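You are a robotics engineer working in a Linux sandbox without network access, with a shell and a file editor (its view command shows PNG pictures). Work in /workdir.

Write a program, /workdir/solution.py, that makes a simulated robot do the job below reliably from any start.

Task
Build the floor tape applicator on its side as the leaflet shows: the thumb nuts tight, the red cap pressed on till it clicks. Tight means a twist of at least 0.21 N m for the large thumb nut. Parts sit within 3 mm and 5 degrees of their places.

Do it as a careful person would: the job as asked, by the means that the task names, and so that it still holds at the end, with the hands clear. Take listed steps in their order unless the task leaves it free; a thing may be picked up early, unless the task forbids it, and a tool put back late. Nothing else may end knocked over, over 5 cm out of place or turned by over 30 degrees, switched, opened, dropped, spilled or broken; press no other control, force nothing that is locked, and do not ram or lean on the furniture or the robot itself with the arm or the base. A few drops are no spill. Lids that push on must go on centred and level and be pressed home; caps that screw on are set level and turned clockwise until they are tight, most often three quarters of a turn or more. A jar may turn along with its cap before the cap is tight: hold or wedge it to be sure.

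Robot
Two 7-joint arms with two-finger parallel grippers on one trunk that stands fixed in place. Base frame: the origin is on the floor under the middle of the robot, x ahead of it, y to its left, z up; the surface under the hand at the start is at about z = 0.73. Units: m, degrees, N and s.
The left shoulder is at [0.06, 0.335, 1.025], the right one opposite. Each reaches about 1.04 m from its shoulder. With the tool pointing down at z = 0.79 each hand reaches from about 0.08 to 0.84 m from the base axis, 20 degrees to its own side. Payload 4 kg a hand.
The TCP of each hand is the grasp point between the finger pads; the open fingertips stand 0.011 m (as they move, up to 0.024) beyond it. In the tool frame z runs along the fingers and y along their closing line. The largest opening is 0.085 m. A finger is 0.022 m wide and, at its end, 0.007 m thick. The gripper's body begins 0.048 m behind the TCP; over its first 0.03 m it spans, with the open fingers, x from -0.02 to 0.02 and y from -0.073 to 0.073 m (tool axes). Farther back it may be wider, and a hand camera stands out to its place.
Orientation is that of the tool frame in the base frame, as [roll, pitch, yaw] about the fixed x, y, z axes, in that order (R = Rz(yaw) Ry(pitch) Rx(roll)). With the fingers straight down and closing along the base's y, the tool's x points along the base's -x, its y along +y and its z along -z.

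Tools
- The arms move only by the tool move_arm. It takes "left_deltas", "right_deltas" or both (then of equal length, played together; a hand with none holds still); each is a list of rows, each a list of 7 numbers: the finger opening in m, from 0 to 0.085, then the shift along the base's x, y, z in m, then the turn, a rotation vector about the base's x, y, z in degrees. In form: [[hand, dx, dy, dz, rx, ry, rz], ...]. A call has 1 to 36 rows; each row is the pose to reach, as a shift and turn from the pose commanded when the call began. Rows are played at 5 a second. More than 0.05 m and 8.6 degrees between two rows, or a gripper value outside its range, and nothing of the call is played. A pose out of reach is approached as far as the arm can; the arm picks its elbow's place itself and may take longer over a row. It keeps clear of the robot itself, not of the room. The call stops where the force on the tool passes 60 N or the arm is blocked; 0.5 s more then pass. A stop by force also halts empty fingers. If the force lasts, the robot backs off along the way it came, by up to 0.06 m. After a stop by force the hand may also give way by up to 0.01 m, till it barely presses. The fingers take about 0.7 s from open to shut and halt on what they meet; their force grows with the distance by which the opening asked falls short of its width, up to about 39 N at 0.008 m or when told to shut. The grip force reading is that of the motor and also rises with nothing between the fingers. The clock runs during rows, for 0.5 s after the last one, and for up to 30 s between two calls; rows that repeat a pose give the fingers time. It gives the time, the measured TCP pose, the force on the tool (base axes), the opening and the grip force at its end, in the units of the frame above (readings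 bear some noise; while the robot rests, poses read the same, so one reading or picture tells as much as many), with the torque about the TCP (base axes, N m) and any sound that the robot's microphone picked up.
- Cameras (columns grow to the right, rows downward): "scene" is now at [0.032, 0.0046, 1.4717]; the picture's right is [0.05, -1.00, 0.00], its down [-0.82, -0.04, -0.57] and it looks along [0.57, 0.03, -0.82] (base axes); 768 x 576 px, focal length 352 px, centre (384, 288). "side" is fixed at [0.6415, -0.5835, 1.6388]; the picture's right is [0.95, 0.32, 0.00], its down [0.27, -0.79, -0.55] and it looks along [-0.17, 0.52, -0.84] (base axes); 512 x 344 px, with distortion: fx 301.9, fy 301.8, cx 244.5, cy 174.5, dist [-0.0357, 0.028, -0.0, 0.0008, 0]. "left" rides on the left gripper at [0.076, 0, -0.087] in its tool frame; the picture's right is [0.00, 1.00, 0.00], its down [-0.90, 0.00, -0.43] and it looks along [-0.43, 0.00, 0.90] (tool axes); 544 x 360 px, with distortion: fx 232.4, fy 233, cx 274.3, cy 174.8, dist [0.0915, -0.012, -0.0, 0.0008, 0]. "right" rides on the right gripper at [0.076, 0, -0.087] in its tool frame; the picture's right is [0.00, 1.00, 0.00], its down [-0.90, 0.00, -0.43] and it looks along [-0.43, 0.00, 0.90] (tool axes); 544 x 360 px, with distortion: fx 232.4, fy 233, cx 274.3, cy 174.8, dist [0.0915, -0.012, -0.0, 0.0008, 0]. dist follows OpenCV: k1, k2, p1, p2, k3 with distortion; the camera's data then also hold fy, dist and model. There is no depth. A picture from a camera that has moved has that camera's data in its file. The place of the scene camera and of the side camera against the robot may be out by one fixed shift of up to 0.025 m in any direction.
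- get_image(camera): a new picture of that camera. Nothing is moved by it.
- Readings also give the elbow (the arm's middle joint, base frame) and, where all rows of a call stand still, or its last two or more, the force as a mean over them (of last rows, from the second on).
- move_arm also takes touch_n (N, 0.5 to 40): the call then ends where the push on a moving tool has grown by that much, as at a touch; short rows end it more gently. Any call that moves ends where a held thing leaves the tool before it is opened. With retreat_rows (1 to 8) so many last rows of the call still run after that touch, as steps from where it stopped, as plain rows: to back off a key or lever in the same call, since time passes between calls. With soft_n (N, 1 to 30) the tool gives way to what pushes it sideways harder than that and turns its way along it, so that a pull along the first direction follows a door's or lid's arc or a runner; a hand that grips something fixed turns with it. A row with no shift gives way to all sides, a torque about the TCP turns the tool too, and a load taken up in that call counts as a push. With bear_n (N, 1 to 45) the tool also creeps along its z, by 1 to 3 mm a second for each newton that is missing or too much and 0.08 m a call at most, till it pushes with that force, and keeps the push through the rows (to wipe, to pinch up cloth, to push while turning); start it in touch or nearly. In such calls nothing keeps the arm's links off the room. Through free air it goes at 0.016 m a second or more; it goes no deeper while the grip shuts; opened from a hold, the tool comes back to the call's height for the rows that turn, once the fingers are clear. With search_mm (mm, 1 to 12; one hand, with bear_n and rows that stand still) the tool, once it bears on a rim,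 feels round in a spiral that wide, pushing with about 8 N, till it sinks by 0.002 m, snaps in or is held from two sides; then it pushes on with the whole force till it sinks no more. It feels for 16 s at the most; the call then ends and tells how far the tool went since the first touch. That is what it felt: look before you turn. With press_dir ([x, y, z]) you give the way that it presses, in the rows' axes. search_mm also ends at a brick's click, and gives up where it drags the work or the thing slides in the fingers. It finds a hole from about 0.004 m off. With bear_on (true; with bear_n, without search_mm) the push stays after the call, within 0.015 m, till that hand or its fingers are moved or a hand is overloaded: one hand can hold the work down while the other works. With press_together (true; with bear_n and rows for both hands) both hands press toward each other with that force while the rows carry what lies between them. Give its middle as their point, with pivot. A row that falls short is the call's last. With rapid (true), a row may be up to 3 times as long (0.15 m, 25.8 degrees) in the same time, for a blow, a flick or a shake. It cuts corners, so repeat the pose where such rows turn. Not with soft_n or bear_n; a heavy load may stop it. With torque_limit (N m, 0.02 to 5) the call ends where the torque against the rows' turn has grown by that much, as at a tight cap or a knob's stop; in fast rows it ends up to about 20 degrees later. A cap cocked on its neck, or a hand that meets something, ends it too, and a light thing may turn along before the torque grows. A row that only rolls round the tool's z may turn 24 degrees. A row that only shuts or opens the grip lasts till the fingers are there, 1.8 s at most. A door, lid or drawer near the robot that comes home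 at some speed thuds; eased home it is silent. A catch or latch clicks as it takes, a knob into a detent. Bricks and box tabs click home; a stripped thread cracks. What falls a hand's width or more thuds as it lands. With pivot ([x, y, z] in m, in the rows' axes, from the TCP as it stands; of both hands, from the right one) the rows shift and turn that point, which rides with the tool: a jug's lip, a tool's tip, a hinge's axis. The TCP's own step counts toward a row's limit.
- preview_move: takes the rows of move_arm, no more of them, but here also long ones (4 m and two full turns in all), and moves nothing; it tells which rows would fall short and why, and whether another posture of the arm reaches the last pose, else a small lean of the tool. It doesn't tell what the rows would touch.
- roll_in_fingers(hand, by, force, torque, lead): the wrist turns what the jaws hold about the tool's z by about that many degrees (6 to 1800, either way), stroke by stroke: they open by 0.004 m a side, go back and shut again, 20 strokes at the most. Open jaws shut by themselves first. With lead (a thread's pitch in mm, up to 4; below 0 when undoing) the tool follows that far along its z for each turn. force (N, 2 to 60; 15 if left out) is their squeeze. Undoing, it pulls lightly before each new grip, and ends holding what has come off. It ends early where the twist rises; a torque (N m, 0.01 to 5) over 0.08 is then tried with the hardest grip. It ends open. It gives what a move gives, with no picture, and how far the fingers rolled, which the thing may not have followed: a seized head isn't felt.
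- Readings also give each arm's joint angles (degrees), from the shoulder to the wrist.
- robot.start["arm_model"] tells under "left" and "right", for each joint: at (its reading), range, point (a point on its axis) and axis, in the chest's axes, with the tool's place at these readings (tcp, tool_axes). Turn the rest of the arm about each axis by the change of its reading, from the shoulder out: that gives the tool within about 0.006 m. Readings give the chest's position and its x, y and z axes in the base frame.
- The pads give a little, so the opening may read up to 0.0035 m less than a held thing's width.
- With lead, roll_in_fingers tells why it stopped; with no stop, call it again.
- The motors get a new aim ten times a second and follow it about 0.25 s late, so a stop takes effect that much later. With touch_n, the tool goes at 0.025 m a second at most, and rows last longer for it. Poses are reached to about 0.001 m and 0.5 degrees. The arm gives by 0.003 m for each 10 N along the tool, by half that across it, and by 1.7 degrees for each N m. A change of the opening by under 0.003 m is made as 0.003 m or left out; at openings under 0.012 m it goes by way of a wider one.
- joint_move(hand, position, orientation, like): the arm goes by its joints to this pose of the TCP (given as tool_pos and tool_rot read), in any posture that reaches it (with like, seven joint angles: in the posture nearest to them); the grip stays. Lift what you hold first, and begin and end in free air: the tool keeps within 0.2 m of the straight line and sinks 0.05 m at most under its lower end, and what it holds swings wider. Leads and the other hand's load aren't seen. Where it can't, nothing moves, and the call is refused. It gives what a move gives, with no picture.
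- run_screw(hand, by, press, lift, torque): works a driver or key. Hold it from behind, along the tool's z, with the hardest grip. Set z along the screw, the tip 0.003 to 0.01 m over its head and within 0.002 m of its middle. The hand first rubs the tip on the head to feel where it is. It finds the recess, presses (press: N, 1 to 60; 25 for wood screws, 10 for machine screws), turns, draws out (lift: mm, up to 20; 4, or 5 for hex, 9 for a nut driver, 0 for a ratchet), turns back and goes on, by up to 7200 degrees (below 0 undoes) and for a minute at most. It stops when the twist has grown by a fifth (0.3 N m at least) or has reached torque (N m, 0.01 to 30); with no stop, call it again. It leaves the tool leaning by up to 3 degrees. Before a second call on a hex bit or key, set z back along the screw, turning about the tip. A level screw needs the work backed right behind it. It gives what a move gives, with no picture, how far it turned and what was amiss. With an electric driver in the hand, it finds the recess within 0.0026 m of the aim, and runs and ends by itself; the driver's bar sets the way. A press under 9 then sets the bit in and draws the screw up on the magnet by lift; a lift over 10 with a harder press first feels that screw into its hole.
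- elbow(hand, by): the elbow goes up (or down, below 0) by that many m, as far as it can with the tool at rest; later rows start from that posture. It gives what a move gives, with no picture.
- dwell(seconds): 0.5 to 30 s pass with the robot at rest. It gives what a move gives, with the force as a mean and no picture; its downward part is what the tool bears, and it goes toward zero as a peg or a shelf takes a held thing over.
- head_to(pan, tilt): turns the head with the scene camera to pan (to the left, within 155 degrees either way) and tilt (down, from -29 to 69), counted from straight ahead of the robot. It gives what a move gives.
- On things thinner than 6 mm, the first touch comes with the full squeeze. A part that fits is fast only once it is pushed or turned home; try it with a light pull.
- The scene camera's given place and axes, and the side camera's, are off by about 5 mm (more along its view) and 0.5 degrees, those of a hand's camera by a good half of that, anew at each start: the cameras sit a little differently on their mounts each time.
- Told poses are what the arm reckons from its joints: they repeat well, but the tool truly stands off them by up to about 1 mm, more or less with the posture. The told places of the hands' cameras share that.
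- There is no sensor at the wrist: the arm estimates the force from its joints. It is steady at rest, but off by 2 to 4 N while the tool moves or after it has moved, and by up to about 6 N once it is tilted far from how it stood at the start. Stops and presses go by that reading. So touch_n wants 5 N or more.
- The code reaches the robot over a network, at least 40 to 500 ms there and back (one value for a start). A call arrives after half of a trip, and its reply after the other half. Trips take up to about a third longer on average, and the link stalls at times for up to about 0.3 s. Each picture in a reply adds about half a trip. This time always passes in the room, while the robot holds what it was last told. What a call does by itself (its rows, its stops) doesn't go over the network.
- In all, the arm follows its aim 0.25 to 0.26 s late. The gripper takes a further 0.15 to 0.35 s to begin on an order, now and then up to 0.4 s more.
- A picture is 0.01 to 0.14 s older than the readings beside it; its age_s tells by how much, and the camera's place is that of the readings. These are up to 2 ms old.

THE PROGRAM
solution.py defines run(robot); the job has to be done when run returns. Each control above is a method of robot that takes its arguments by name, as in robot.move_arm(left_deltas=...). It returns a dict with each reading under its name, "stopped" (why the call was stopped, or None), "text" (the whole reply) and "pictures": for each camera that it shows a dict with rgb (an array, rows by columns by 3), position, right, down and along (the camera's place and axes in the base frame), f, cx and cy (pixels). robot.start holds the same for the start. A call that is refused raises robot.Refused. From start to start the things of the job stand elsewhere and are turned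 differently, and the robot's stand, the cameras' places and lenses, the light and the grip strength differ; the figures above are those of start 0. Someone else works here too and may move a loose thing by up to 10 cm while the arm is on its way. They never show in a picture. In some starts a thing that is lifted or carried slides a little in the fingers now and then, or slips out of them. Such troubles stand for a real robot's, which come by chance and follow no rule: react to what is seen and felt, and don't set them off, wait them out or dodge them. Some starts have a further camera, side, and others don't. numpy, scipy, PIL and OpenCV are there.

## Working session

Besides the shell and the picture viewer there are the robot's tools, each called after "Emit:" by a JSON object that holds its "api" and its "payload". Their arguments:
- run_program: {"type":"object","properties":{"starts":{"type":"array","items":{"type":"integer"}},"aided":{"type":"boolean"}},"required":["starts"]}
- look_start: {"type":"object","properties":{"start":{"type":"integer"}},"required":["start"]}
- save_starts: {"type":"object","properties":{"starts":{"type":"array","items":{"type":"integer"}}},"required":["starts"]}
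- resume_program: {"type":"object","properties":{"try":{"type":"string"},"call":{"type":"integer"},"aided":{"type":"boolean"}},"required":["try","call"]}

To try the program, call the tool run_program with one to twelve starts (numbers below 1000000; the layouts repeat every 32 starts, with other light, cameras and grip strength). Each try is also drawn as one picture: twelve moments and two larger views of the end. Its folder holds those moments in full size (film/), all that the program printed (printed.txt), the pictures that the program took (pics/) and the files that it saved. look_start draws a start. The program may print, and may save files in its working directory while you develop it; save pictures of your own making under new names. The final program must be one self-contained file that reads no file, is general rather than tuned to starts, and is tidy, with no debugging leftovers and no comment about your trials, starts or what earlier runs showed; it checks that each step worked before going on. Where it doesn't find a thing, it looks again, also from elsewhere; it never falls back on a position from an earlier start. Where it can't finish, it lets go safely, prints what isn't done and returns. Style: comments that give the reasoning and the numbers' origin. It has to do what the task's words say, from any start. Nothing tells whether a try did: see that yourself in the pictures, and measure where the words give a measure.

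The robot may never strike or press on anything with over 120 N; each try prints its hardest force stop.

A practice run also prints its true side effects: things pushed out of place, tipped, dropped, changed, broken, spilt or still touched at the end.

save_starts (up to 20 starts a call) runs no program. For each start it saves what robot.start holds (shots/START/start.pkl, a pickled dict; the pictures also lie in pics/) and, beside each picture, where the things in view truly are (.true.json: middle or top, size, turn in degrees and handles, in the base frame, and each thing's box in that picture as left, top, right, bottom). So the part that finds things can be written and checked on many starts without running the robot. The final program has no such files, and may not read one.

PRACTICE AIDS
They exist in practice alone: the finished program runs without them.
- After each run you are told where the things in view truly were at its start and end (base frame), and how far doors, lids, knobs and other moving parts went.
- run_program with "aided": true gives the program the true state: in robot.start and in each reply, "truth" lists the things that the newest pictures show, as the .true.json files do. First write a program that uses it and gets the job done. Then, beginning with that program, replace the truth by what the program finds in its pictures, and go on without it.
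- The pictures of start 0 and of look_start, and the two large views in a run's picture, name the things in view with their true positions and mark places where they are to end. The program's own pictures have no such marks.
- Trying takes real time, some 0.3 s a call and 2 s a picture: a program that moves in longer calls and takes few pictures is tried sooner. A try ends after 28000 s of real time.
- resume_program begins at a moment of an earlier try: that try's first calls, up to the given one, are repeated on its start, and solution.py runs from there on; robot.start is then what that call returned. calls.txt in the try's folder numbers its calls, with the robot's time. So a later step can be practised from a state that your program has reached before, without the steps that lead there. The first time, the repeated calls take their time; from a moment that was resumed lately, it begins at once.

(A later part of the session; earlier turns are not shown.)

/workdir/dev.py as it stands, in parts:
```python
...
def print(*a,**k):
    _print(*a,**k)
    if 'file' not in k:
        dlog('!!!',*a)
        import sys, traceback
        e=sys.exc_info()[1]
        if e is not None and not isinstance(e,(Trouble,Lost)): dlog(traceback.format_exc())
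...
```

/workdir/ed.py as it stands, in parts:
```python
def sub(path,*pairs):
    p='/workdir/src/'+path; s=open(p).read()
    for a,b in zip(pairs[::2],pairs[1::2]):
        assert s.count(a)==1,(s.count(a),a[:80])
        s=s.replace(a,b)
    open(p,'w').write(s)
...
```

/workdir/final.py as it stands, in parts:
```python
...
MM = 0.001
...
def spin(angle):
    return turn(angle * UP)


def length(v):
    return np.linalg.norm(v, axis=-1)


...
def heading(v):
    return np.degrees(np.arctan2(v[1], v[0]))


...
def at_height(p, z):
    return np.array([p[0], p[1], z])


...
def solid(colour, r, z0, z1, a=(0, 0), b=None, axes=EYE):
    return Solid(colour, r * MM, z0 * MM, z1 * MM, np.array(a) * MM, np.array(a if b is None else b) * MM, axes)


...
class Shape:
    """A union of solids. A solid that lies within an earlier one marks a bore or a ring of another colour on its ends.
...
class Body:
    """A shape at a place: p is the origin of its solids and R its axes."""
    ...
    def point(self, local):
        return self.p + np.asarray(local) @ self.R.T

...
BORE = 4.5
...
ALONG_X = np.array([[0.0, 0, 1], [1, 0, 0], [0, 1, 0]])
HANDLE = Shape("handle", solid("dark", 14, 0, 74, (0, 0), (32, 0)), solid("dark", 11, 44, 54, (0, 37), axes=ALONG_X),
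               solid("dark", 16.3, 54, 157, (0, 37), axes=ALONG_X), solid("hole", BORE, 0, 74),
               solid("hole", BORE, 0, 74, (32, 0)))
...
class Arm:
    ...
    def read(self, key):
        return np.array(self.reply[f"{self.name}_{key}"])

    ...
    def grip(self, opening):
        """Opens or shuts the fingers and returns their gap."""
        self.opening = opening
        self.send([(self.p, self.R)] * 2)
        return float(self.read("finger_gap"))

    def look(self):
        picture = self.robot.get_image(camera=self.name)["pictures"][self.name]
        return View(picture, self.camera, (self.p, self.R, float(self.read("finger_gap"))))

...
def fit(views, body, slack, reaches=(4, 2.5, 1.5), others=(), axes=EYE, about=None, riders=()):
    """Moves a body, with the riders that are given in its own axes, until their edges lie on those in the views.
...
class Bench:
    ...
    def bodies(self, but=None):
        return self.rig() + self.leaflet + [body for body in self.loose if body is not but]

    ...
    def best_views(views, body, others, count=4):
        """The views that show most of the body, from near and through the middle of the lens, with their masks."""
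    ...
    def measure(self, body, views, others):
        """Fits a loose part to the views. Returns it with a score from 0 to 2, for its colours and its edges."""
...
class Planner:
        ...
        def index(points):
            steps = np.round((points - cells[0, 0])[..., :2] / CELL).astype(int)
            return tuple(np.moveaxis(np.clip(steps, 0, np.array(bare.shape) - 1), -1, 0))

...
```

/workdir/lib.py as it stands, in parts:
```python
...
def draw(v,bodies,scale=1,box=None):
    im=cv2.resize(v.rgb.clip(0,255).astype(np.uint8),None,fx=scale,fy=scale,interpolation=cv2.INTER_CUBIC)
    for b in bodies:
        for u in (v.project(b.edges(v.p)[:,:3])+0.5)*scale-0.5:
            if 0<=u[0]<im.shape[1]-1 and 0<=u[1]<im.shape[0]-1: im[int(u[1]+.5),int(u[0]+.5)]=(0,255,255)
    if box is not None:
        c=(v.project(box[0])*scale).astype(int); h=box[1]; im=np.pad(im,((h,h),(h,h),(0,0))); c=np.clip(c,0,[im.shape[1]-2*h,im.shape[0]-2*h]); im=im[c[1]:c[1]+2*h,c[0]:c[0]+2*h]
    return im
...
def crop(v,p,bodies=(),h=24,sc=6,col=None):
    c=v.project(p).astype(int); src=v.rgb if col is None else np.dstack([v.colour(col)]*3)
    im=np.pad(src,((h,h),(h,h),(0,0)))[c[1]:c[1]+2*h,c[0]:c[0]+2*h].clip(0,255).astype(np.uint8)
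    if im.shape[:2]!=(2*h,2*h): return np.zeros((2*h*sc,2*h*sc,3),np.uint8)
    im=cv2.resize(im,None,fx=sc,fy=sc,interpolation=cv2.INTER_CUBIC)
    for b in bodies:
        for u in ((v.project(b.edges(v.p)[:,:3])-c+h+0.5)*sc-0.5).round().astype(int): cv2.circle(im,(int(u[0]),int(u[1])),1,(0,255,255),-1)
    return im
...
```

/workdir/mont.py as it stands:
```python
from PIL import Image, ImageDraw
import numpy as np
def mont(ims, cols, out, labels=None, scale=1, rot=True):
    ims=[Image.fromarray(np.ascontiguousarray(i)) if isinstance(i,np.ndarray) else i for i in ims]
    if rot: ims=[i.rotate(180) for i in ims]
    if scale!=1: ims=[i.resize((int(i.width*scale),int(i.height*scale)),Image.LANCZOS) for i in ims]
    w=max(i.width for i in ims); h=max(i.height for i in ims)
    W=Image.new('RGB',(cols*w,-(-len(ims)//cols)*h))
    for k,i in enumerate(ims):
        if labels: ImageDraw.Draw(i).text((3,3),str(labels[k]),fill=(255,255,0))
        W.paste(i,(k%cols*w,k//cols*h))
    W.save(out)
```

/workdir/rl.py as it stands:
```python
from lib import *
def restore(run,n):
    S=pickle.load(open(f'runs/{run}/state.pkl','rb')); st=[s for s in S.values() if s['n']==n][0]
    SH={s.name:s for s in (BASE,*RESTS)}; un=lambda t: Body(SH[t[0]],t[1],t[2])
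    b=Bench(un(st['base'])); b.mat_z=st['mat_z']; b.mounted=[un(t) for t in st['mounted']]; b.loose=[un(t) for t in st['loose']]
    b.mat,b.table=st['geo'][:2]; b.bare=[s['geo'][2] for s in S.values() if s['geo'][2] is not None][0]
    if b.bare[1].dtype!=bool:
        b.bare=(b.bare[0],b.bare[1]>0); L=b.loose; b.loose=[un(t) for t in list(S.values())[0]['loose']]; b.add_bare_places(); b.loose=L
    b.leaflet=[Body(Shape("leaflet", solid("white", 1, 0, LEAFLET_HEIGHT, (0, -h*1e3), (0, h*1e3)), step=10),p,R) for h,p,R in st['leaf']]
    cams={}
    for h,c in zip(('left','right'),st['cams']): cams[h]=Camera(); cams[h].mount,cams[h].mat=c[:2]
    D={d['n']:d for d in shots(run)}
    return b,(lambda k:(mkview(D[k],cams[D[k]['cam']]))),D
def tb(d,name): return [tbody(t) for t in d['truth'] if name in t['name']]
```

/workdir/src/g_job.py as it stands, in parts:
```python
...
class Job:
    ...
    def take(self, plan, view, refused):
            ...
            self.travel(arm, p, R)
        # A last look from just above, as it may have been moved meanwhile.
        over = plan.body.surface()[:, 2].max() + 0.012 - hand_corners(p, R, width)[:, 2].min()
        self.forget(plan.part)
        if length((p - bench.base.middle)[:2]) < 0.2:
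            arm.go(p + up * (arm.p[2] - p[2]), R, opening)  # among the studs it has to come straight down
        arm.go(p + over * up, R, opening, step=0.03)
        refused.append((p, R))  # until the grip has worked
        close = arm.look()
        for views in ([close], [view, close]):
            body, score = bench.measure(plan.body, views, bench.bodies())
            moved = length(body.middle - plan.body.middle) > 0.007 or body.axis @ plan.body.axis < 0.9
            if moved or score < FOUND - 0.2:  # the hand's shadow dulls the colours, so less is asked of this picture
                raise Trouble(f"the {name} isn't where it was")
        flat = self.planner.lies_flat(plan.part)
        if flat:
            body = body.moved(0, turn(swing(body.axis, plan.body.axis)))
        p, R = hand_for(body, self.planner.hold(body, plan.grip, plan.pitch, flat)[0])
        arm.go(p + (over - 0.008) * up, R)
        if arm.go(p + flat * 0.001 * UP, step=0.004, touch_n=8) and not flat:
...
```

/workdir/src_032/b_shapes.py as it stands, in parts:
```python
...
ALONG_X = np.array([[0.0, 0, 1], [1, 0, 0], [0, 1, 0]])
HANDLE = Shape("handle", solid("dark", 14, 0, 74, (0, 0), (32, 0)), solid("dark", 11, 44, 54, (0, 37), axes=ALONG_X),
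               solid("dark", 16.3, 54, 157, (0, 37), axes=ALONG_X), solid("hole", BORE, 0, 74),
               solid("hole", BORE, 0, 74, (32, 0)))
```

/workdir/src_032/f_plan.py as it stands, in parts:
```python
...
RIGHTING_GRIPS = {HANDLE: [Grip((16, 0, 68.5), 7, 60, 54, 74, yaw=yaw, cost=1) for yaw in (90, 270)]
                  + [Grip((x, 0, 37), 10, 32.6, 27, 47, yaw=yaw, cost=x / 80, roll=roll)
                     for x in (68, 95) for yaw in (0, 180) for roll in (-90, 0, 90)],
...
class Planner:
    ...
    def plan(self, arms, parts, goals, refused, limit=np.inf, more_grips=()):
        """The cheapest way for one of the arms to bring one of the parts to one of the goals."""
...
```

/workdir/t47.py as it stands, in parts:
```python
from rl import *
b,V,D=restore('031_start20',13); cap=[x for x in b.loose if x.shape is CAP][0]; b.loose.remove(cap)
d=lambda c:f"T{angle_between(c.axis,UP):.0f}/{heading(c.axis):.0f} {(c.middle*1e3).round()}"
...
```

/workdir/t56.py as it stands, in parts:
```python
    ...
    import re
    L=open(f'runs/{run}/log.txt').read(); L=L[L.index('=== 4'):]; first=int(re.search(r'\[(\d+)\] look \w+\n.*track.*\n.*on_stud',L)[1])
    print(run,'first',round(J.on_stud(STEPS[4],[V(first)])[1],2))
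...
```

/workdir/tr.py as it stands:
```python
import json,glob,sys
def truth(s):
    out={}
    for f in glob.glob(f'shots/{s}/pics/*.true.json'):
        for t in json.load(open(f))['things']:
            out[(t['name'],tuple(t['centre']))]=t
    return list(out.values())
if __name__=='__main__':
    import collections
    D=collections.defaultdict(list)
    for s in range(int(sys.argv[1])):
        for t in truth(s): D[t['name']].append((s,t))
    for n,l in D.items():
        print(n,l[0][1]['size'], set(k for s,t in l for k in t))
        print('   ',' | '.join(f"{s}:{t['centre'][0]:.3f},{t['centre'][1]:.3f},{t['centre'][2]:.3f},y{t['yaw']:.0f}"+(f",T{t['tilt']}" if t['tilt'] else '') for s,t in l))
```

Emit:
{"api": "resume_program", "payload": {"try": "032_start46", "call": 210}}

```text
start 46: the program ran to its end; ended at 544 s after 86 calls; force stops 0; side effects: none; picture: runs/034_start46/film.png
truly, at the start (base frame, m): applicator wheel middle [0.674, 0.127, 0.748], turned -92.0 degrees; applicator wheel middle [0.711, 0.286, 0.745], turned -170.0 degrees; axle spacer middle [0.669, 0.04, 0.761], turned 170.0 degrees; pressure roller middle [0.484, -0.19, 0.777], turned -99.0 degrees; guide roller middle [0.381, -0.145, 0.777], turned 2.0 degrees; spool disc middle [0.578, -0.28, 0.75], turned -90.0 degrees; blue court tape roll middle [0.382, -0.413, 0.765], turned -22.0 degrees; spool hub middle [0.564, -0.393, 0.765], turned 85.0 degrees; applicator handle middle [0.553, 0.4, 0.764], turned -96.0 degrees; side frame middle [0.446, 0.295, 0.752], turned -90.0 degrees; steel washer middle [0.668, -0.045, 0.749], turned -90.0 degrees; steel washer middle [0.668, -0.1, 0.749], turned -90.0 degrees; steel washer middle [0.668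, -0.155, 0.749], turned -90.0 degrees; large thumb nut middle [0.614, -0.162, 0.747], turned -168.0 degrees; large thumb nut middle [0.668, -0.288, 0.747], turned -90.0 degrees; large thumb nut middle [0.667, -0.375, 0.747], turned -177.0 degrees
truly, at the end (base frame, m): applicator wheel middle [0.438, 0.05, 0.76], turned -78.0 degrees; applicator wheel middle [0.437, 0.05, 0.818], turned 126.0 degrees; pressure roller middle [0.484, -0.19, 0.777], turned -99.0 degrees; guide roller middle [0.436, -0.054, 0.789], turned -13.0 degrees; blue court tape roll middle [0.533, -0.044, 0.781], turned 8.0 degrees; spool hub middle [0.533, -0.044, 0.801], turned 115.0 degrees; applicator handle middle [0.589, 0.111, 0.789], turned 45.0 degrees; side frame middle [0.446, 0.295, 0.752], turned -90.0 degrees; steel washer middle [0.668, -0.045, 0.749], turned -90.0 degrees; steel washer middle [0.668, -0.1, 0.749], turned -90.0 degrees; steel washer middle [0.668, -0.155, 0.749], turned -90.0 degrees; large thumb nut middle [0.614, -0.162, 0.747], turned -168.0 degrees; large thumb nut middle [0.668, -0.288, 0.747], turned -90.0 degrees; large thumb nut middle [0.667, -0.375, 0.747], turned -177.0 degrees; spool cap middle [0.668, -0.415, 0.749], turned -90.0 degrees; blue plug middle [0.613, 0.454, 0.737], turned 90.0 degrees
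handle on H: the handle isn't where it was
handle on H: the handle isn't where it was
handle on H: the handle isn't where it was
Stopped: dev stop. Not done: handle on H, pressure roller on P, side frame on A, washer on A, washer on P, washer on H, red cap on S, thumb nut on A, thumb nut on P, thumb nut on H
```

```bash
cd /workdir; grep -E "look|#|!!!|touch|bear" runs/034_start46/log.txt | cut -c1-150
```

```text
   # choose handle [568.2 410.8 766.9] ax[0.0, 0.0, 1.0] left pitch 0 d12 p6 cost 0.40 direct True  (0.0s)
[213] look left
   # choose handle [550.1 394.8 760.8] ax[-0.01, -0.03, 1.0] left pitch 0 d12 p6 cost 0.41 direct True  (0.0s)
[215] look left
   # choose handle [549.7 393.9 757.7] ax[-0.01, -0.04, 1.0] left pitch 0 d12 p6 cost 0.43 direct True  (0.0s)
[217] look left
!!! handle on H: the handle isn't where it was
[221] look left
[224] look left
[228] look left
   # add_found ('handle', ('handle [551.4 399.8 764.6] ax[-0.01, -0.09, 1.0]', '')) (14.5s)
   # choose handle [551.4 399.8 764.6] ax[-0.01, -0.09, 1.0] left pitch 0 d12 p6 cost 1.96 direct True  (0.0s)
[230] look left
   # choose handle [551.3 398.8 758.6] ax[-0.04, -0.1, 0.99] left pitch 0 d12 p6 cost 1.98 direct True  (0.0s)
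[232] look left
!!! handle on H: the handle isn't where it was
[237] look left
[240] look left
[243] look left
   # add_found ('handle', ('handle [551.5 399.8 764.6] ax[-0.01, -0.09, 1.0]', '')) (13.9s)
   # choose handle [551.5 399.8 764.6] ax[-0.01, -0.09, 1.0] left pitch 0 d12 p6 cost 3.46 direct True  (0.1s)
[245] look left
   # choose handle [550.9 398.5 758.5] ax[-0.04, -0.1, 0.99] left pitch 0 d12 p6 cost 3.48 direct True  (0.1s)
[247] look left
!!! handle on H: the handle isn't where it was
[251] look left
[254] look left
[257] look left
   # add_found ('handle', ('handle [551.2 400.  764.6] ax[-0.01, -0.09, 1.0]', '')) (14.2s)
   # choose handle [551.2 400.  764.6] ax[-0.01, -0.09, 1.0] left pitch 0 d7 p6 cost 1.79 direct False  (0.7s)
[260] look left
   # choose handle [553.4 397.3 766.9] ax[0.0, 0.0, 1.0] left pitch 0 d7 p6 cost 1.28 direct False  (0.6s)
[262] look left
[264] t480.6 l move [557.  451.2 811. ] [-175    0   -4] F [1.4 2.  2.5] Tz 0.24 g 72.4 0.2 J [ 1 10] Ey 0.39 {'touch_n': 8}  
   # take held [  0.5 -16.4  78.8] ax[-0.002, 0.0, -1.0] (0.5s)
[269] t494.6 l move [599.6 166.1 852.9] [-170    0  -90] F [ 0.3  0.7 -1.3] Tz 0.05 g 60.0 21.1 J [-19  54] Ey 0.3 {'touch_n': 8}  
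[270] look left
   # measure_held slid[] q1.49 [  0.6 -17.   82. ] ax[-0.04, 0.006, -0.999]  (1.9s)
[271] t498.1 l move [598.6 162.  830.5] [-170    2  -87] F [ 1.7 -0.7 -0.4] Tz 0.15 g 60.0 20.6 J [-16  49] Ey 0.28 {'touch_n': 10}  
[272] t499.9 l move [599.2 161.9 824.9] [-170    2  -87] F [ 2.8 -0.1 -0.2] Tz 0.15 g 60.0 21.0 J [-16  49] Ey 0.28 {'touch_n': 6}  
   # choose handle [552.7 165.4 771.9] ax[-0.17, 0.0, 0.98] left pitch 0 d12 p6 cost 0.32 direct True  (0.0s)
[276] look left
   # choose handle [552.  162.5 767.4] ax[-0.2, -0.06, 0.98] left pitch 0 d12 p6 cost 0.49 direct True  (0.0s)
[278] look left
[280] t512.1 l move [589.8 160.7 813.1] [-177  -12    0] F [2.  0.  0.7] Tz 0.21 g 40.4 0.1 J [  6 -26] Ey 0.21 {'touch_n': 8}  
   # take held [25.  -0.  72.9] ax[-0.0, 0.0, -1.0] (0.6s)
[286] look left
   # measure_held slid[] q1.48 [24.2 -0.7 73.2] ax[0.016, -0.012, -1.0]  (1.5s)
   # track [437.5  49.4 739.7] -89.80 q0.78  (0.1s)
[288] look left
   # measure_held slid[] q1.41 [25.4 -0.  71.4] ax[0.016, -0.012, -1.0]  (1.6s)
   # track [438.   48.5 739.8] -89.85 q0.81  (0.1s)
[290] t531.7 l move [555.6  78.8 915.9] [-179   -1 -135] F [ 0.7  0.8 -0.1] Tz 0.16 g 28.0 21.2 J [-31  94] Ey 0.29 {'touch_n': 7}  
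[291] t535.9 l move [556.   78.5 826.7] [-179   -1 -135] F [2.3 0.4 1.5] Tz 0.07 g 28.0 20.8 J [-28  92] Ey 0.28 {'touch_n': 10}  
[292] t537.6 l move [556.3  78.4 822.5] [-179   -1 -135] F [0.9 0.  2.1] Tz 0.03 g 28.0 20.3 J [-28  91] Ey 0.28 {'touch_n': 6}  
[295] look left
   # track [437.6  49.3 739.7] -89.95 q0.78  (0.2s)
   # on_stud 1.36 (0.1s)
   # look_at_seat (True, array([-0.3,  0.4, -0. ]), '') (0.2s)
!!! Stopped: dev stop. Not done: handle on H, pressure roller on P, side frame on A, washer on A, washer on P, washer on H, red cap on S, thumb nut on
```

```bash
cd /workdir && cat > t55.py <<'E'
from rl import *
b,V,D=restore('034_start46',7); h=[x for x in b.loose if x.shape is HANDLE][0]; b.loose.remove(h)
G=np.array([25,0,61])*MM
def d(x): return x[0] and f'{(x[0].middle*1e3).round(1)} g{(x[0].point(G)*1e3).round(1)} {x[0].axis.round(2)} {x[1]:.2f}\n'
for k,a,c in ((228,215,217),(228,230,232),(243,245,247),(257,260,262)):
    f=[Body(HANDLE,*x['held'][1:]) for x in D[k]['notes'] if 'held' in x][0]
    g=b.measure(f,[V(a)],b.bodies()); print(d((f,0)),d(g), d(b.measure(g[0],[V(c)],b.bodies())), d(b.measure(g[0],[V(a),V(c)],b.bodies())))
ims=[draw(V(n),[x],3)[200:1000,600:1000] for n in (245,247) for x in (f,b.measure(f,[V(245)],b.bodies())[0])]
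cv2.imwrite('v/a.png',np.hstack(ims)[...,::-1])
E
OMP_NUM_THREADS=1 python3 t55.py
```

```text
[551.4 399.8 764.6] g[556.1 443.9 792.5] [-0.01 -0.09  1.  ] 0.00
 [550.1 397.  757.4] g[554.  441.  785.7] [-0.03 -0.09  1.  ] 1.50
 [550.4 400.4 764.6] g[554.8 444.5 792.5] [-0.01 -0.09  1.  ] 1.48
 [550.6 398.2 759.2] g[554.5 441.9 787.8] [-0.04 -0.1   0.99] 1.41

[551.4 399.8 764.6] g[556.1 443.9 792.5] [-0.01 -0.09  1.  ] 0.00
 [551.3 398.8 758.6] g[555.1 442.5 787.2] [-0.04 -0.1   0.99] 1.51
 [550.4 397.2 766.9] g[555.5 443.5 790.9] [-0.  0.  1.] 1.48
 [550.4 396.4 766.9] g[555.2 442.7 790.9] [-0. -0.  1.] 1.46

[551.5 399.8 764.6] g[556.2 443.9 792.5] [-0.01 -0.09  1.  ] 0.00
 [550.9 398.5 758.5] g[554.7 442.3 787. ] [-0.04 -0.1   0.99] 1.55
 [549.8 395.9 766.9] g[554.7 442.2 790.9] [-0. -0.  1.] 1.57
 [550.  396.1 766.9] g[554.8 442.4 790.9] [-0.  0.  1.] 1.52

[551.2 400.  764.6] g[555.9 444.  792.5] [-0.01 -0.09  1.  ] 0.00
 [553.4 397.3 766.9] g[556.1 443.8 790.9] [0. 0. 1.] 1.13
 [551.3 400.3 764.6] g[556.  444.3 792.5] [-0.01 -0.09  1.  ] 1.04
 [554.1 399.9 764.6] g[556.9 444.2 792.5] [-0.01 -0.09  1.  ] 1.04
```

View /workdir/v/a.png

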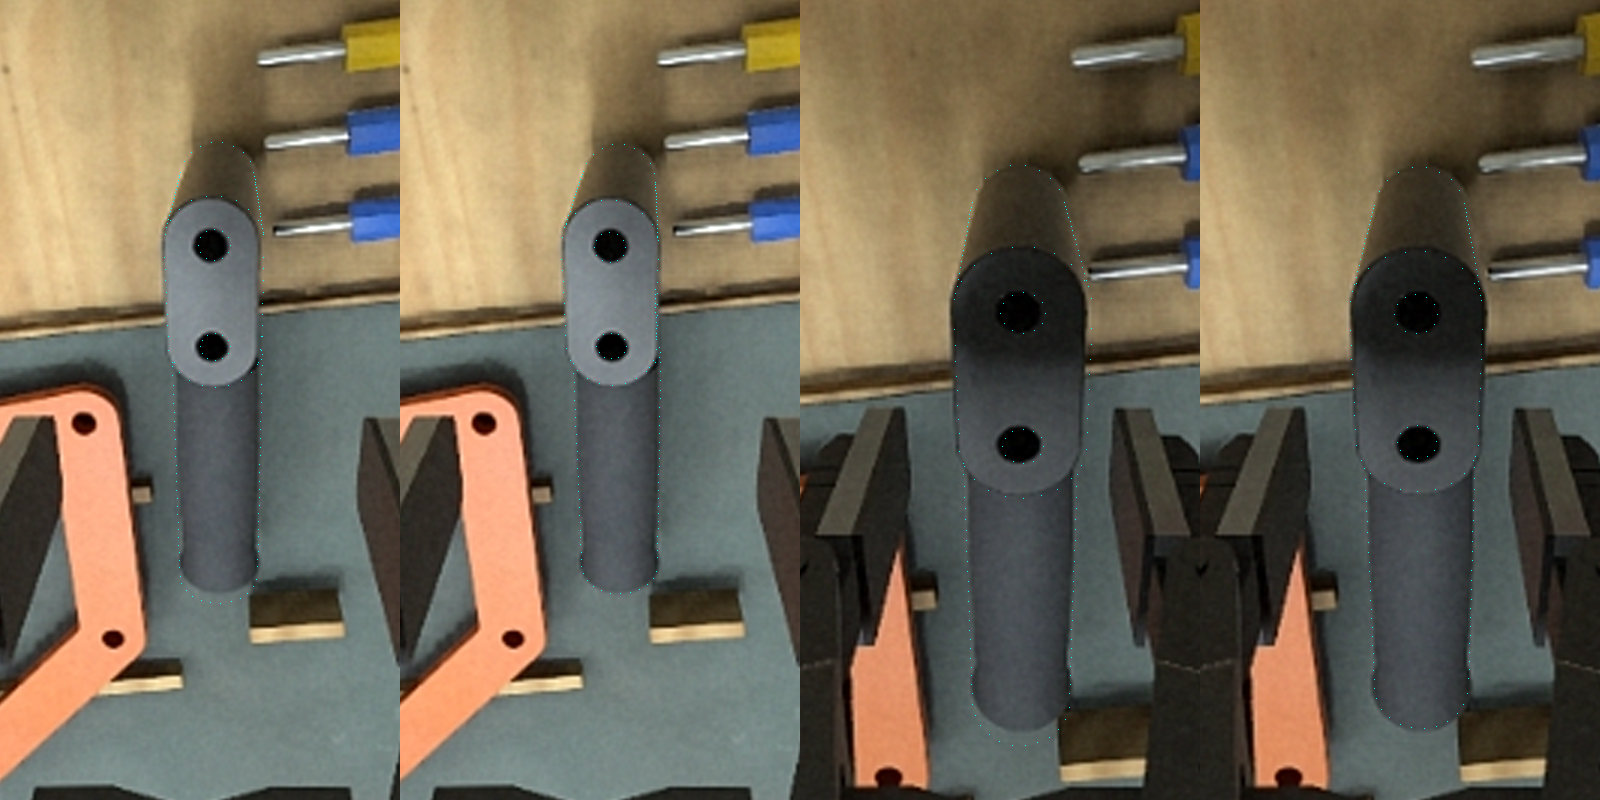

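```bash
cd /workdir && cat > t57.py <<'E'
from rl import *
import lib,re
C=[]
for run in ('031_start16','031_start17','031_start18','031_start19','031_start20','032_start34','032_start48','032_start52'):
    b,V,D=restore(run,7); h=[x for x in b.loose if x.shape is HANDLE][0]
    L=open(f'runs/{run}/log.txt').read(); ns=[int(n) for n in re.findall(r'\[(\d+)\] look',L[:L.index('=== 0')])]
    L=L[L.index('=== 7'):]; L=L[:L.index('# take')]; ns+=[int(n) for n in re.findall(r'\[(\d+)\] look',L)]
    vs=b.best_views([V(n) for n in ns],h,[],5)[0]; C.append((h,vs)); print(run,(h.middle*1e3).round(1),h.axis.round(2),[v.n for v in vs])
def mk(rb=14,rg=15,g0=54,f0=147,end=157,rf=16.3,top=74):
    return Shape("handle", solid("dark", rb, 0, top, (0, 0), (32, 0)), solid("dark", 11, 44, g0, (0, 37), axes=ALONG_X),
               solid("dark", rg, g0, f0, (0, 37), axes=ALONG_X), solid("dark", rf, f0, end, (0, 37), axes=ALONG_X),solid("hole", BORE, 0, top),solid("hole", BORE, 0, top, (32, 0)))
def sc(S): return np.mean([fit(vs,Body(S,h.p,h.R),(3,3,0.5,0,0,2),(2.5,1.5))[1] for h,vs in C]).round(3)
print(sc(HANDLE))
for k,vals in dict(rg=(14,14.5,15,15.5),rf=(15.5,16,16.5,17),end=(153,155,156,157,159),f0=(143,147,150,153),rb=(13.5,14,14.5),g0=(50,52,54,56),top=(72,73,74,75)).items():
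    print(k,[(x,float(sc(mk(**{k:x})))) for x in vals],flush=True)
E
OMP_NUM_THREADS=1 python3 t57.py
```

```text
031_start16 [570.2 362.8 777.8] [-0. -0.  1.] [202, 200, 23, 21, 25]
031_start17 [625.8 259.4 777.3] [0. 0. 1.] [247, 245, 23, 21, 25]
031_start18 [568.  363.3 771.8] [ 0.   -0.02  1.  ] [201, 199, 23, 21, 25]
031_start19 [574.7 262.9 777.3] [ 0. -0.  1.] [215, 213, 23, 21, 25]
031_start20 [622.6 263.2 777.3] [-0.  0.  1.] [204, 202, 23, 21, 25]
032_start34 [523.1 263.4 777.1] [-0. -0.  1.] [216, 214, 23, 21, 25]
032_start48 [569.2 362.8 777.6] [0. 0. 1.] [202, 200, 23, 21, 25]
032_start52 [621.5 263.9 777.4] [ 0. -0.  1.] [219, 217, 31, 29, 33]
0.495
rg [(14, 0.471), (14.5, 0.475), (15, 0.504), (15.5, 0.52)]
rf [(15.5, 0.498), (16, 0.502), (16.5, 0.5), (17, 0.495)]
end [(153, 0.522), (155, 0.507), (156, 0.506), (157, 0.504), (159, 0.496)]
f0 [(143, 0.499), (147, 0.504), (150, 0.499), (153, 0.509)]
rb [(13.5, 0.509), (14, 0.504), (14.5, 0.421)]
g0 [(50, 0.504), (52, 0.512), (54, 0.504), (56, 0.527)]
top [(72, 0.515), (73, 0.511), (74, 0.504), (75, 0.497)]
```

```bash
cd /workdir && python3 - <<'E'
s=open('t57.py').read(); s=s[:s.index('def mk')]
s+='''
def mk(rb,rg,g0,f0,end,rf,rn,rh,top):
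    return Shape("handle", solid("dark", rb, 0, top, (0, 0), (32, 0)), solid("dark", rn, 44, g0, (0, 37), axes=ALONG_X),
               solid("dark", rg, g0, f0, (0, 37), axes=ALONG_X), solid("dark", rf, f0, end, (0, 37), axes=ALONG_X),solid("hole", rh, 0, top),solid("hole", rh, 0, top, (32, 0)))
C=[(Body(HANDLE,at_height(h.p,0.74),spin(heading(h.R[:,0]))),vs) for h,vs in C]
def sc(S): return float(np.mean([fit(vs,Body(S,h.p,h.R),(3,3,0.5,0,0,2),(4,2.5,1.5))[1] for h,vs in C]).round(3))
P=dict(rb=13.75,rg=15.5,g0=56,f0=150,end=154,rf=16,rn=11,rh=4.5,top=74); St=dict(rb=.2,rg=.25,g0=1,f0=1.5,end=1,rf=.4,rn=1,rh=.2,top=.5)
best=sc(mk(**P)); print(sc(HANDLE),best)
for it in range(3):
    for k in P:
        for sg in (1,-1):
            Q={**P,k:P[k]+sg*St[k]}
            if Q['f0']>=Q['end']: continue
            s=sc(mk(**Q))
            if s>best+0.002: best,P=s,Q; break
    print(best,P,flush=True)
S=mk(**P); ims=[]
for h,vs in C[:2]:
    f=fit(vs,Body(S,h.p,h.R),(3,3,0.5,0,0,2))[0]; ims.append(np.hstack([crop(v,f.middle,[f],100,3) for v in vs[2:]]))
cv2.imwrite('v/a.png',np.vstack(ims)[...,::-1])
'''
open('t57.py','w').write(s)
E
OMP_NUM_THREADS=1 python3 t57.py | tail -4
```

```text
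0.538 0.667
0.69 {'rb': 13.75, 'rg': 15.5, 'g0': 56, 'f0': 151.5, 'end': 153, 'rf': 16, 'rn': 11, 'rh': 4.7, 'top': 74}
0.693 {'rb': 13.75, 'rg': 15.5, 'g0': 56, 'f0': 151.5, 'end': 153, 'rf': 15.6, 'rn': 11, 'rh': 4.7, 'top': 74}
0.693 {'rb': 13.75, 'rg': 15.5, 'g0': 56, 'f0': 151.5, 'end': 153, 'rf': 15.6, 'rn': 11, 'rh': 4.7, 'top': 74}
```

View /workdir/v/a.png

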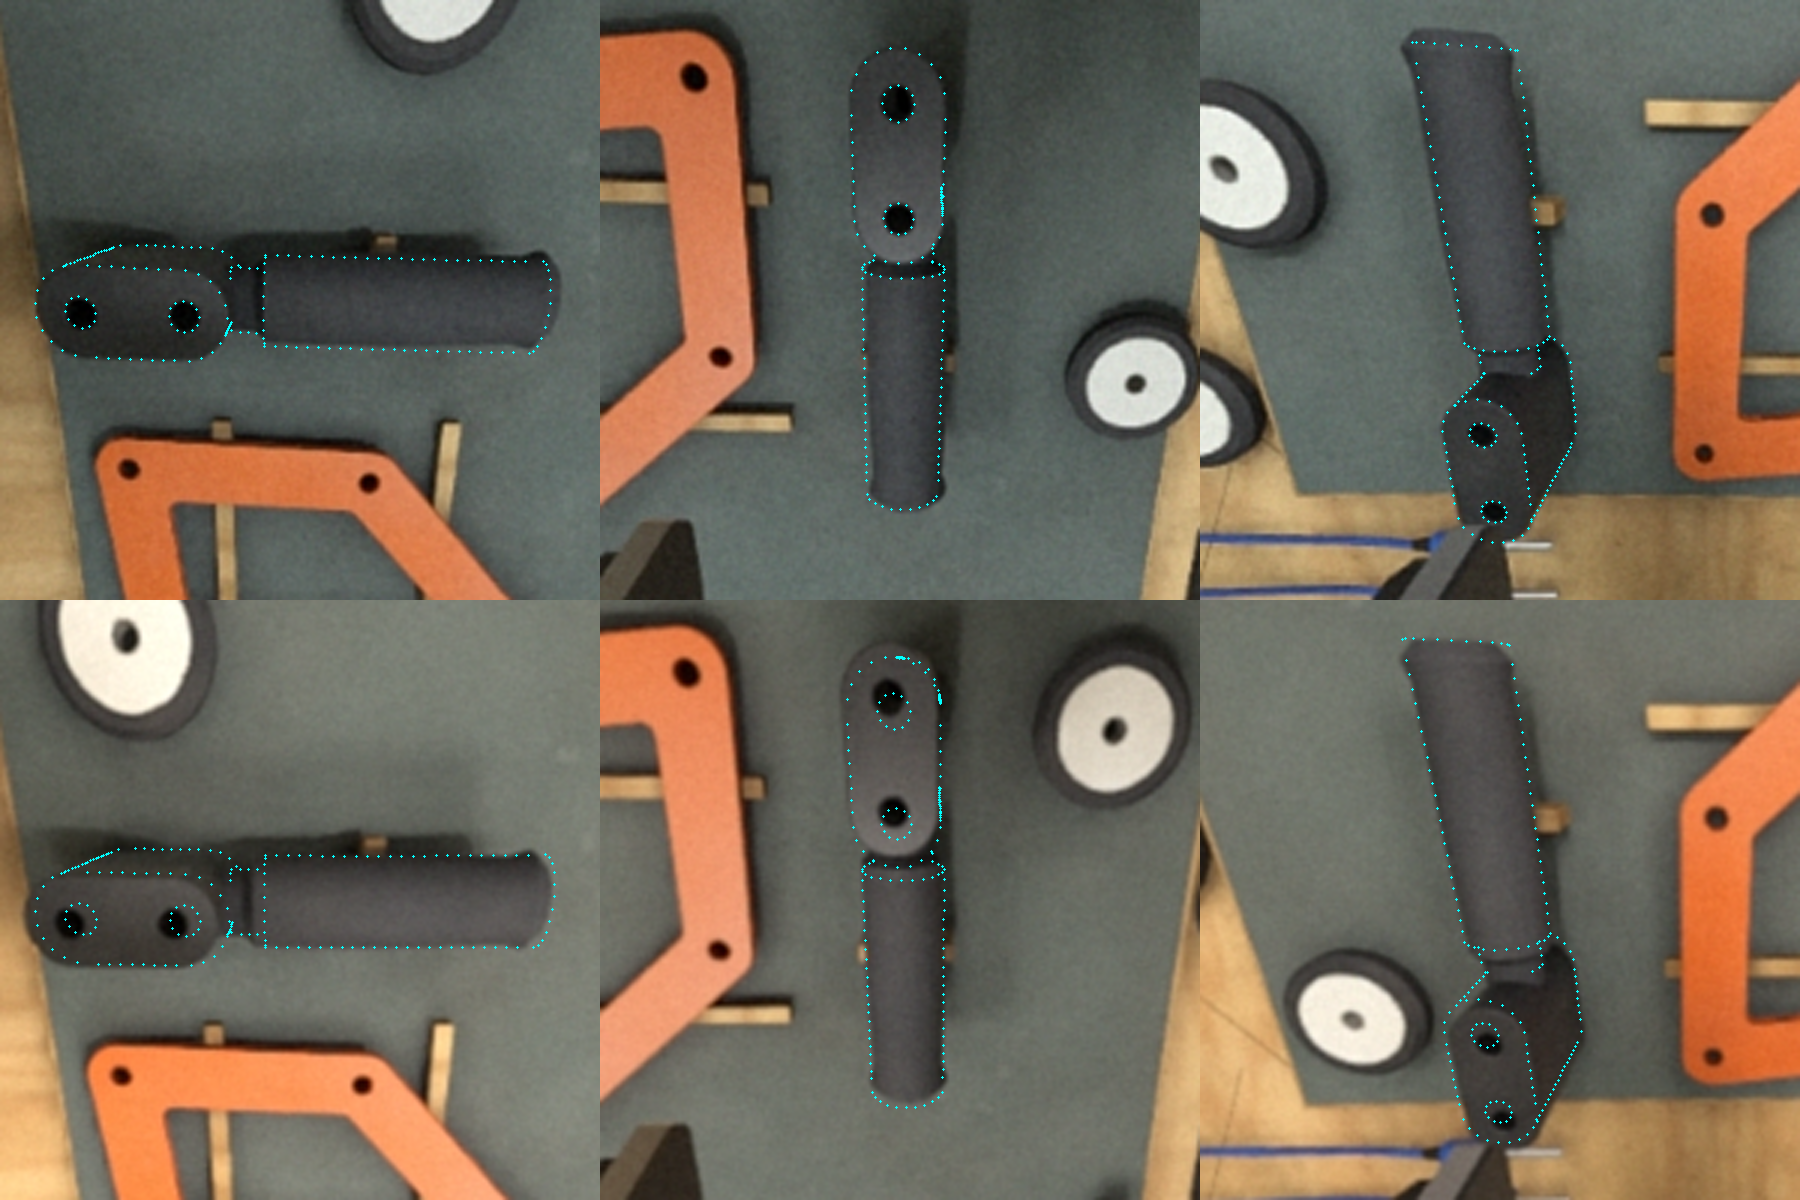

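```bash
cd /workdir && cat > x.py <<'E'
from ed import *
sub('b_shapes.py','''solid("dark", 14, 0, 74, (0, 0), (32, 0)), solid("dark", 11, 44, 54, (0, 37), axes=ALONG_X),
               solid("dark", 16.3, 54, 157,''','''solid("dark", 13.8, 0, 74, (0, 0), (32, 0)), solid("dark", 11, 44, 56, (0, 37), axes=ALONG_X),
               solid("dark", 15.5, 56, 154,''')
sub('f_plan.py','10, 32.6, 27, 47','10, 31, 27, 47')
sub('g_job.py','''        close = arm.look()
''','''        close, spot = arm.look(), np.array(plan.grip.point) * MM
''','''length(body.middle - plan.body.middle) > 0.007''','''length(body.point(spot) - plan.body.point(spot)) > 0.007''')
E
python3 x.py; OMP_NUM_THREADS=1 python3 t55.py;  OMP_NUM_THREADS=1 timeout 550 python3 t54.py handle 031 032 034| cut -c1-150; OMP_NUM_THREADS=1 timeout 500 python3 t17.py 14 7 | tail
```

```text
[551.5 401.2 764.7] g[556.1 443.9 792.5] [-0.01 -0.09  1.  ] 0.00
 [550.2 398.8 760.8] g[554.2 441.7 788.3] [-0.03 -0.08  1.  ] 1.57
 [550.9 402.8 764.2] g[555.  445.1 792.8] [-0.01 -0.1   0.99] 1.60
 [550.6 401.6 764.2] g[554.8 443.8 792.8] [-0.01 -0.1   0.99] 1.48

[551.5 401.2 764.7] g[556.1 443.9 792.5] [-0.01 -0.09  1.  ] 0.00
 [551.4 401.8 764.2] g[555.4 444.  792.8] [-0.01 -0.1   0.99] 1.59
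 [551.4 402.4 764.2] g[555.5 444.7 792.8] [-0.01 -0.1   0.99] 1.56
 [551.4 402.2 764.2] g[555.6 444.4 792.8] [-0.01 -0.1   0.99] 1.56

[551.6 401.2 764.7] g[556.2 443.9 792.5] [-0.01 -0.09  1.  ] 0.00
 [551.1 401.5 764.2] g[555.3 443.8 792.8] [-0.01 -0.1   0.99] 1.61
 [551.1 402.5 764.2] g[555.2 444.7 792.8] [-0.01 -0.1   0.99] 1.56
 [551.1 402.1 764.2] g[555.2 444.3 792.8] [-0.01 -0.1   0.99] 1.57

[551.3 401.4 764.7] g[555.9 444.  792.5] [-0.01 -0.09  1.  ] 0.00
 [551.8 401.6 763.3] g[555.7 444.5 791. ] [-0.04 -0.08  1.  ] 1.19
 [551.1 401.9 763.1] g[554.8 444.8 790.8] [-0.04 -0.08  1.  ] 1.11
 [551.5 401.9 763.5] g[555.4 444.6 791.3] [-0.04 -0.08  1.  ] 1.10


14 frame 1.83/3s oller 1.54/2s
  handle          1.42 [553. 401. 764.] tilt 6 (array([-0.1,  1.4,  0.1]), 5) 4.8s
  disc 1.86/2s wheel 1.56/1s wheel 1.52/1s asher 1.78/1s asher 1.73/0s asher 1.62/0s b nut 1.48/2s pacer 1.43/1s
7 frame 1.92/3s oller 1.59/2s andle 1.39/5s  disc 1.93/3s wheel 1.78/1s wheel 1.52/1s asher 1.82/1s asher 1.81/0s asher 1.78/0s b nut 1.60/2s pacer 1.59/1sTraceback (most recent call last):
  File "/workdir/t54.py", line 25, in <module>
    f,fs=max(J.fits[-6:],key=lambda f:f[1]); f=in_hand(f,p,R)
             ^^^^^^
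AttributeError: 'Job' object has no attribute 'fits'
```

```bash
cd /workdir && sed -i 's/f,fs=max(J.fits.*$/f,fs=h,s/' t54.py; OMP_NUM_THREADS=1 timeout 550 python3 t54.py handle 031 032 034| cut -c1-118
```

```text
031_start16 211 handle q1.47 new q1.51 d1.2 a0.5 [26.7  0.1 73.1] [27.   0.1 74.3] [-0.01 -0.   -1.  ] | fine 1.51 [2.
031_start16 213 handle q1.46 new q1.64 d1.0 a0.5 [26.  -0.3 73.5] [26.1 -0.3 74.4] [-0. -0. -1.] | fine 1.64 [ 1.1 -0.
031_start17 256 handle q1.56 new q1.56 d0.2 a0.1 [24.1 -0.5 73.1] [24.1 -0.7 73. ] [ 0.   -0.01 -1.  ] | fine 1.56 [-0
031_start17 258 handle q1.45 new q1.39 d0.3 a0.1 [23.1 -0.  73.2] [23.2 -0.3 73.1] [ 0.01 -0.01 -1.  ] | fine 1.39 [-1
031_start18 210 handle q1.43 new q1.55 d2.0 a0.4 [23.1 -0.9 73.1] [23.7 -0.9 71.2] [ 0.02  0.   -1.  ] | fine 1.55 [-1
031_start18 212 handle q1.33 new q1.48 d2.1 a0.2 [22.9 -0.5 73.1] [23.7 -0.5 71.1] [ 0.02  0.01 -1.  ] | fine 1.48 [-1
031_start19 224 handle q1.42 new q1.54 d2.2 a0.4 [24.9 -1.  72.8] [25.7 -0.9 70.8] [ 0.01  0.01 -1.  ] | fine 1.54 [ 0
031_start19 226 handle q1.48 new q1.71 d2.0 a0.2 [25.7 -1.3 72.5] [26.5 -1.2 70.7] [ 0.01  0.01 -1.  ] | fine 1.71 [ 1
031_start20 213 handle q1.49 new q1.57 d1.5 a0.1 [25.2 -0.  74.3] [26. -0. 73.] [-0.  0. -1.] | fine 1.57 [ 1.  -0.   
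031_start20 215 handle q1.49 new q1.54 d1.5 a0.0 [24.9 -0.8 74.3] [25.8 -0.7 73.1] [-0.    0.01 -1.  ] | fine 1.54 [ 0
032_start34 225 handle q1.47 new q1.55 d2.0 a0.3 [25.9 -0.9 72.9] [26.7 -0.8 71.1] [ 0.01 -0.   -1.  ] | fine 1.55 [ 1
032_start34 227 handle q1.47 new q1.64 d1.0 a0.1 [26.  -0.6 71.7] [26.6 -0.5 71. ] [ 0.01 -0.   -1.  ] | fine 1.64 [ 1
032_start46 255 handle q1.18 new q1.39 d8.8 a3.1 [25.2 -0.5 70.8] [32.3 -0.8 65.5] [-0.06 -0.01 -1.  ] | fine 1.39 [ 7
032_start46 257 handle q1.22 new q1.52 d7.1 a2.2 [27.2 -1.1 69.9] [32.5 -0.2 65.3] [-0.06 -0.01 -1.  ] | fine 1.52 [ 7
032_start46 267 handle q1.11 new q1.49 d2.6 a4.8 [42.8 -0.6 54.7] [43.7 -0.6 52.3] [-0.38 -0.   -0.92] | fine 1.49 [ 1
032_start46 270 handle q1.44 new q1.73 d3.0 a5.3 [43.4 -0.6 54.9] [45.2 -0.6 52.5] [-0.39 -0.   -0.92] | fine 1.73 [ 2
032_start46 272 handle q1.44 new q1.75 d2.4 a4.6 [42.5 -1.  54.4] [43.3 -1.  52.2] [-0.38 -0.   -0.92] | fine 1.75 [ 1
032_start46 290 handle q0.76 new q1.04 d48.6 a50.2 [42.7 -0.4 54.4] [47.  -1.2  6. ] [-0.93  0.   -0.37] | fine 1.04 [
032_start46 301 handle q0.68 new q1.53 d70.7 a68.8 [25.2 -0.4 72.9] [46.5 -1.1  5.4] [-0.93  0.   -0.36] | fine 1.53 [
032_start46 304 handle q0.73 new q1.42 d72.6 a71.6 [23.2 -0.8 73.5] [46.4 -1.3  4.7] [-0.94  0.   -0.34] | fine 1.42 [
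032_start46 306 handle q0.69 new q1.43 d79.7 a80.3 [23.7 -1.5 73.3] [48.9 -0.2 -2.4] [-0.98  0.   -0.18] | fine 1.43 [
032_start46 315 handle q0.89 new q1.47 d102.8 a98.2 [ 3.3 -2.  90.1] [48.3 -0.1 -2.3] [-0.98  0.   -0.18] | fine 1.47 
032_start46 318 handle q0.94 new q1.43 d92.7 a89.0 [ 5.1 -1.7 90.1] [51.6 -0.8 10. ] [-0.94  0.01 -0.33] | fine 1.43 [
032_start46 320 handle q0.80 new q1.44 d83.1 a86.9 [13.5 -1.6 84. ] [51.5 -1.2 10. ] [-0.94  0.01 -0.33] | fine 1.44 [
032_start46 322 handle q0.98 new q1.41 d83.0 a86.9 [13.6 -1.4 83.9] [51.4 -0.8 10.1] [-0.94  0.01 -0.33] | fine 1.41 [
032_start48 211 handle q1.47 new q1.52 d0.2 a0.1 [25.6  0.3 73.2] [25.7  0.2 73. ] [ 0.  0. -1.] | fine 1.52 [0.7 0.2 
032_start48 213 handle q1.60 new q1.61 d0.4 a0.1 [25.6  0.5 73.4] [25.9  0.4 73.2] [ 0.    0.01 -1.  ] | fine 1.61 [0.
032_start52 228 handle q1.50 new q1.59 d0.3 a0.1 [25.1  0.7 73.1] [25.4  0.6 72.9] [-0. -0. -1.] | fine 1.59 [0.4 0.6 
032_start52 230 handle q1.57 new q1.57 d0.6 a0.2 [24.   1.  73.1] [24.5  1.  72.8] [-0.   -0.01 -1.  ] | fine 1.57 [-0
034_start46 270 handle q1.49 new q1.72 d3.2 a0.9 [  0.6 -17.   82. ] [  1.8 -16.9  79. ] [-0.03  0.   -1.  ] | fine 1.
034_start46 286 handle q1.48 new q1.49 d0.4 a0.2 [24.2 -0.7 73.2] [24.6 -0.8 73.1] [ 0.01 -0.01 -1.  ] | fine 1.49 [-0
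034_start46 288 handle q1.41 new q1.41 d1.3 a0.4 [25.4 -0.  71.4] [26.4  0.1 70.6] [ 0.01 -0.02 -1.  ] | fine 1.41 [ 1
```

```bash
cd /workdir && sed -i 's/solid("dark", 13.8, 0, 74/solid("dark", 14, 0, 74/' src/b_shapes.py; OMP_NUM_THREADS=1 python3 t55.py;  OMP_NUM_THREADS=1 timeout 550 python3 t54.py handle 031 034| cut -c1-100; ./build.sh; awk 'length>120' final.py
```

```text
[551.5 401.3 764.7] g[556.1 443.9 792.5] [-0.01 -0.09  1.  ] 0.00
 [550.3 401.  764.2] g[554.4 443.1 792.8] [-0.01 -0.1   0.99] 1.55
 [550.9 402.8 764.2] g[555.  444.9 792.8] [-0.01 -0.1   0.99] 1.59
 [550.6 401.3 764.2] g[554.8 443.4 792.8] [-0.01 -0.1   0.99] 1.48

[551.5 401.3 764.7] g[556.1 443.9 792.5] [-0.01 -0.09  1.  ] 0.00
 [551.3 401.8 764.2] g[555.4 443.9 792.8] [-0.01 -0.1   0.99] 1.55
 [551.1 398.7 766.9] g[555.7 443.5 790.9] [0. 0. 1.] 1.52
 [551.4 402.2 764.2] g[555.5 444.3 792.8] [-0.01 -0.1   0.99] 1.51

[551.6 401.3 764.7] g[556.2 443.9 792.5] [-0.01 -0.09  1.  ] 0.00
 [550.8 398.7 759.4] g[554.6 441.8 786.6] [-0.03 -0.07  1.  ] 1.58
 [550.6 397.2 766.9] g[554.9 442.  790.9] [ 0. -0.  1.] 1.60
 [550.7 397.3 766.9] g[554.9 442.2 790.9] [0. 0. 1.] 1.55

[551.3 401.5 764.7] g[555.9 444.  792.5] [-0.01 -0.09  1.  ] 0.00
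 [551.9 401.9 764.2] g[556.5 444.  792.8] [-0.01 -0.1   0.99] 1.16
 [550.9 401.9 762.8] g[554.6 444.8 790.3] [-0.04 -0.08  1.  ] 1.10
 [551.8 402.1 764.2] g[556.4 444.1 792.8] [-0.01 -0.1   0.99] 1.08

031_start16 211 handle q1.47 new q1.46 d1.8 a0.4 [26.7  0.1 73.1] [26.4  0.1 74.9] [-0.01 -0.   -1. 
031_start16 213 handle q1.46 new q1.65 d1.6 a0.5 [26.  -0.3 73.5] [25.6 -0.3 75. ] [-0. -0. -1.] | f
031_start17 256 handle q1.56 new q1.57 d0.1 a0.1 [24.1 -0.5 73.1] [24.1 -0.5 73.1] [ 0.   -0.01 -1. 
031_start17 258 handle q1.45 new q1.45 d0.1 a0.1 [23.1 -0.  73.2] [23.1  0.  73.2] [ 0.01 -0.01 -1. 
031_start18 210 handle q1.43 new q1.49 d1.0 a0.6 [23.1 -0.9 73.1] [22.7 -0.9 72.1] [ 0.03  0.   -1. 
031_start18 212 handle q1.33 new q1.43 d1.0 a0.5 [22.9 -0.5 73.1] [22.7 -0.5 72.1] [ 0.03  0.01 -1. 
031_start19 224 handle q1.42 new q1.51 d1.6 a0.4 [24.9 -1.  72.8] [25.2 -0.9 71.2] [ 0.01  0.01 -1. 
031_start19 226 handle q1.48 new q1.66 d1.4 a0.3 [25.7 -1.3 72.5] [26.  -1.1 71.2] [ 0.01  0.01 -1. 
031_start20 213 handle q1.49 new q1.51 d0.1 a0.1 [25.2 -0.  74.3] [25.2 -0.  74.4] [-0.01 -0.   -1. 
031_start20 215 handle q1.49 new q1.47 d0.1 a0.0 [24.9 -0.8 74.3] [24.9 -0.8 74.3] [-0.    0.01 -1. 
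034_start46 270 handle q1.49 new q1.65 d3.1 a1.0 [  0.6 -17.   82. ] [  1.6 -17.   79. ] [-0.02  0. 
034_start46 286 handle q1.48 new q1.42 d0.1 a0.1 [24.2 -0.7 73.2] [24.3 -0.8 73.3] [ 0.02 -0.01 -1. 
034_start46 288 handle q1.41 new q1.39 d1.1 a0.3 [25.4 -0.  71.4] [24.9 -0.  72.3] [ 0.01 -0.02 -1. 
```

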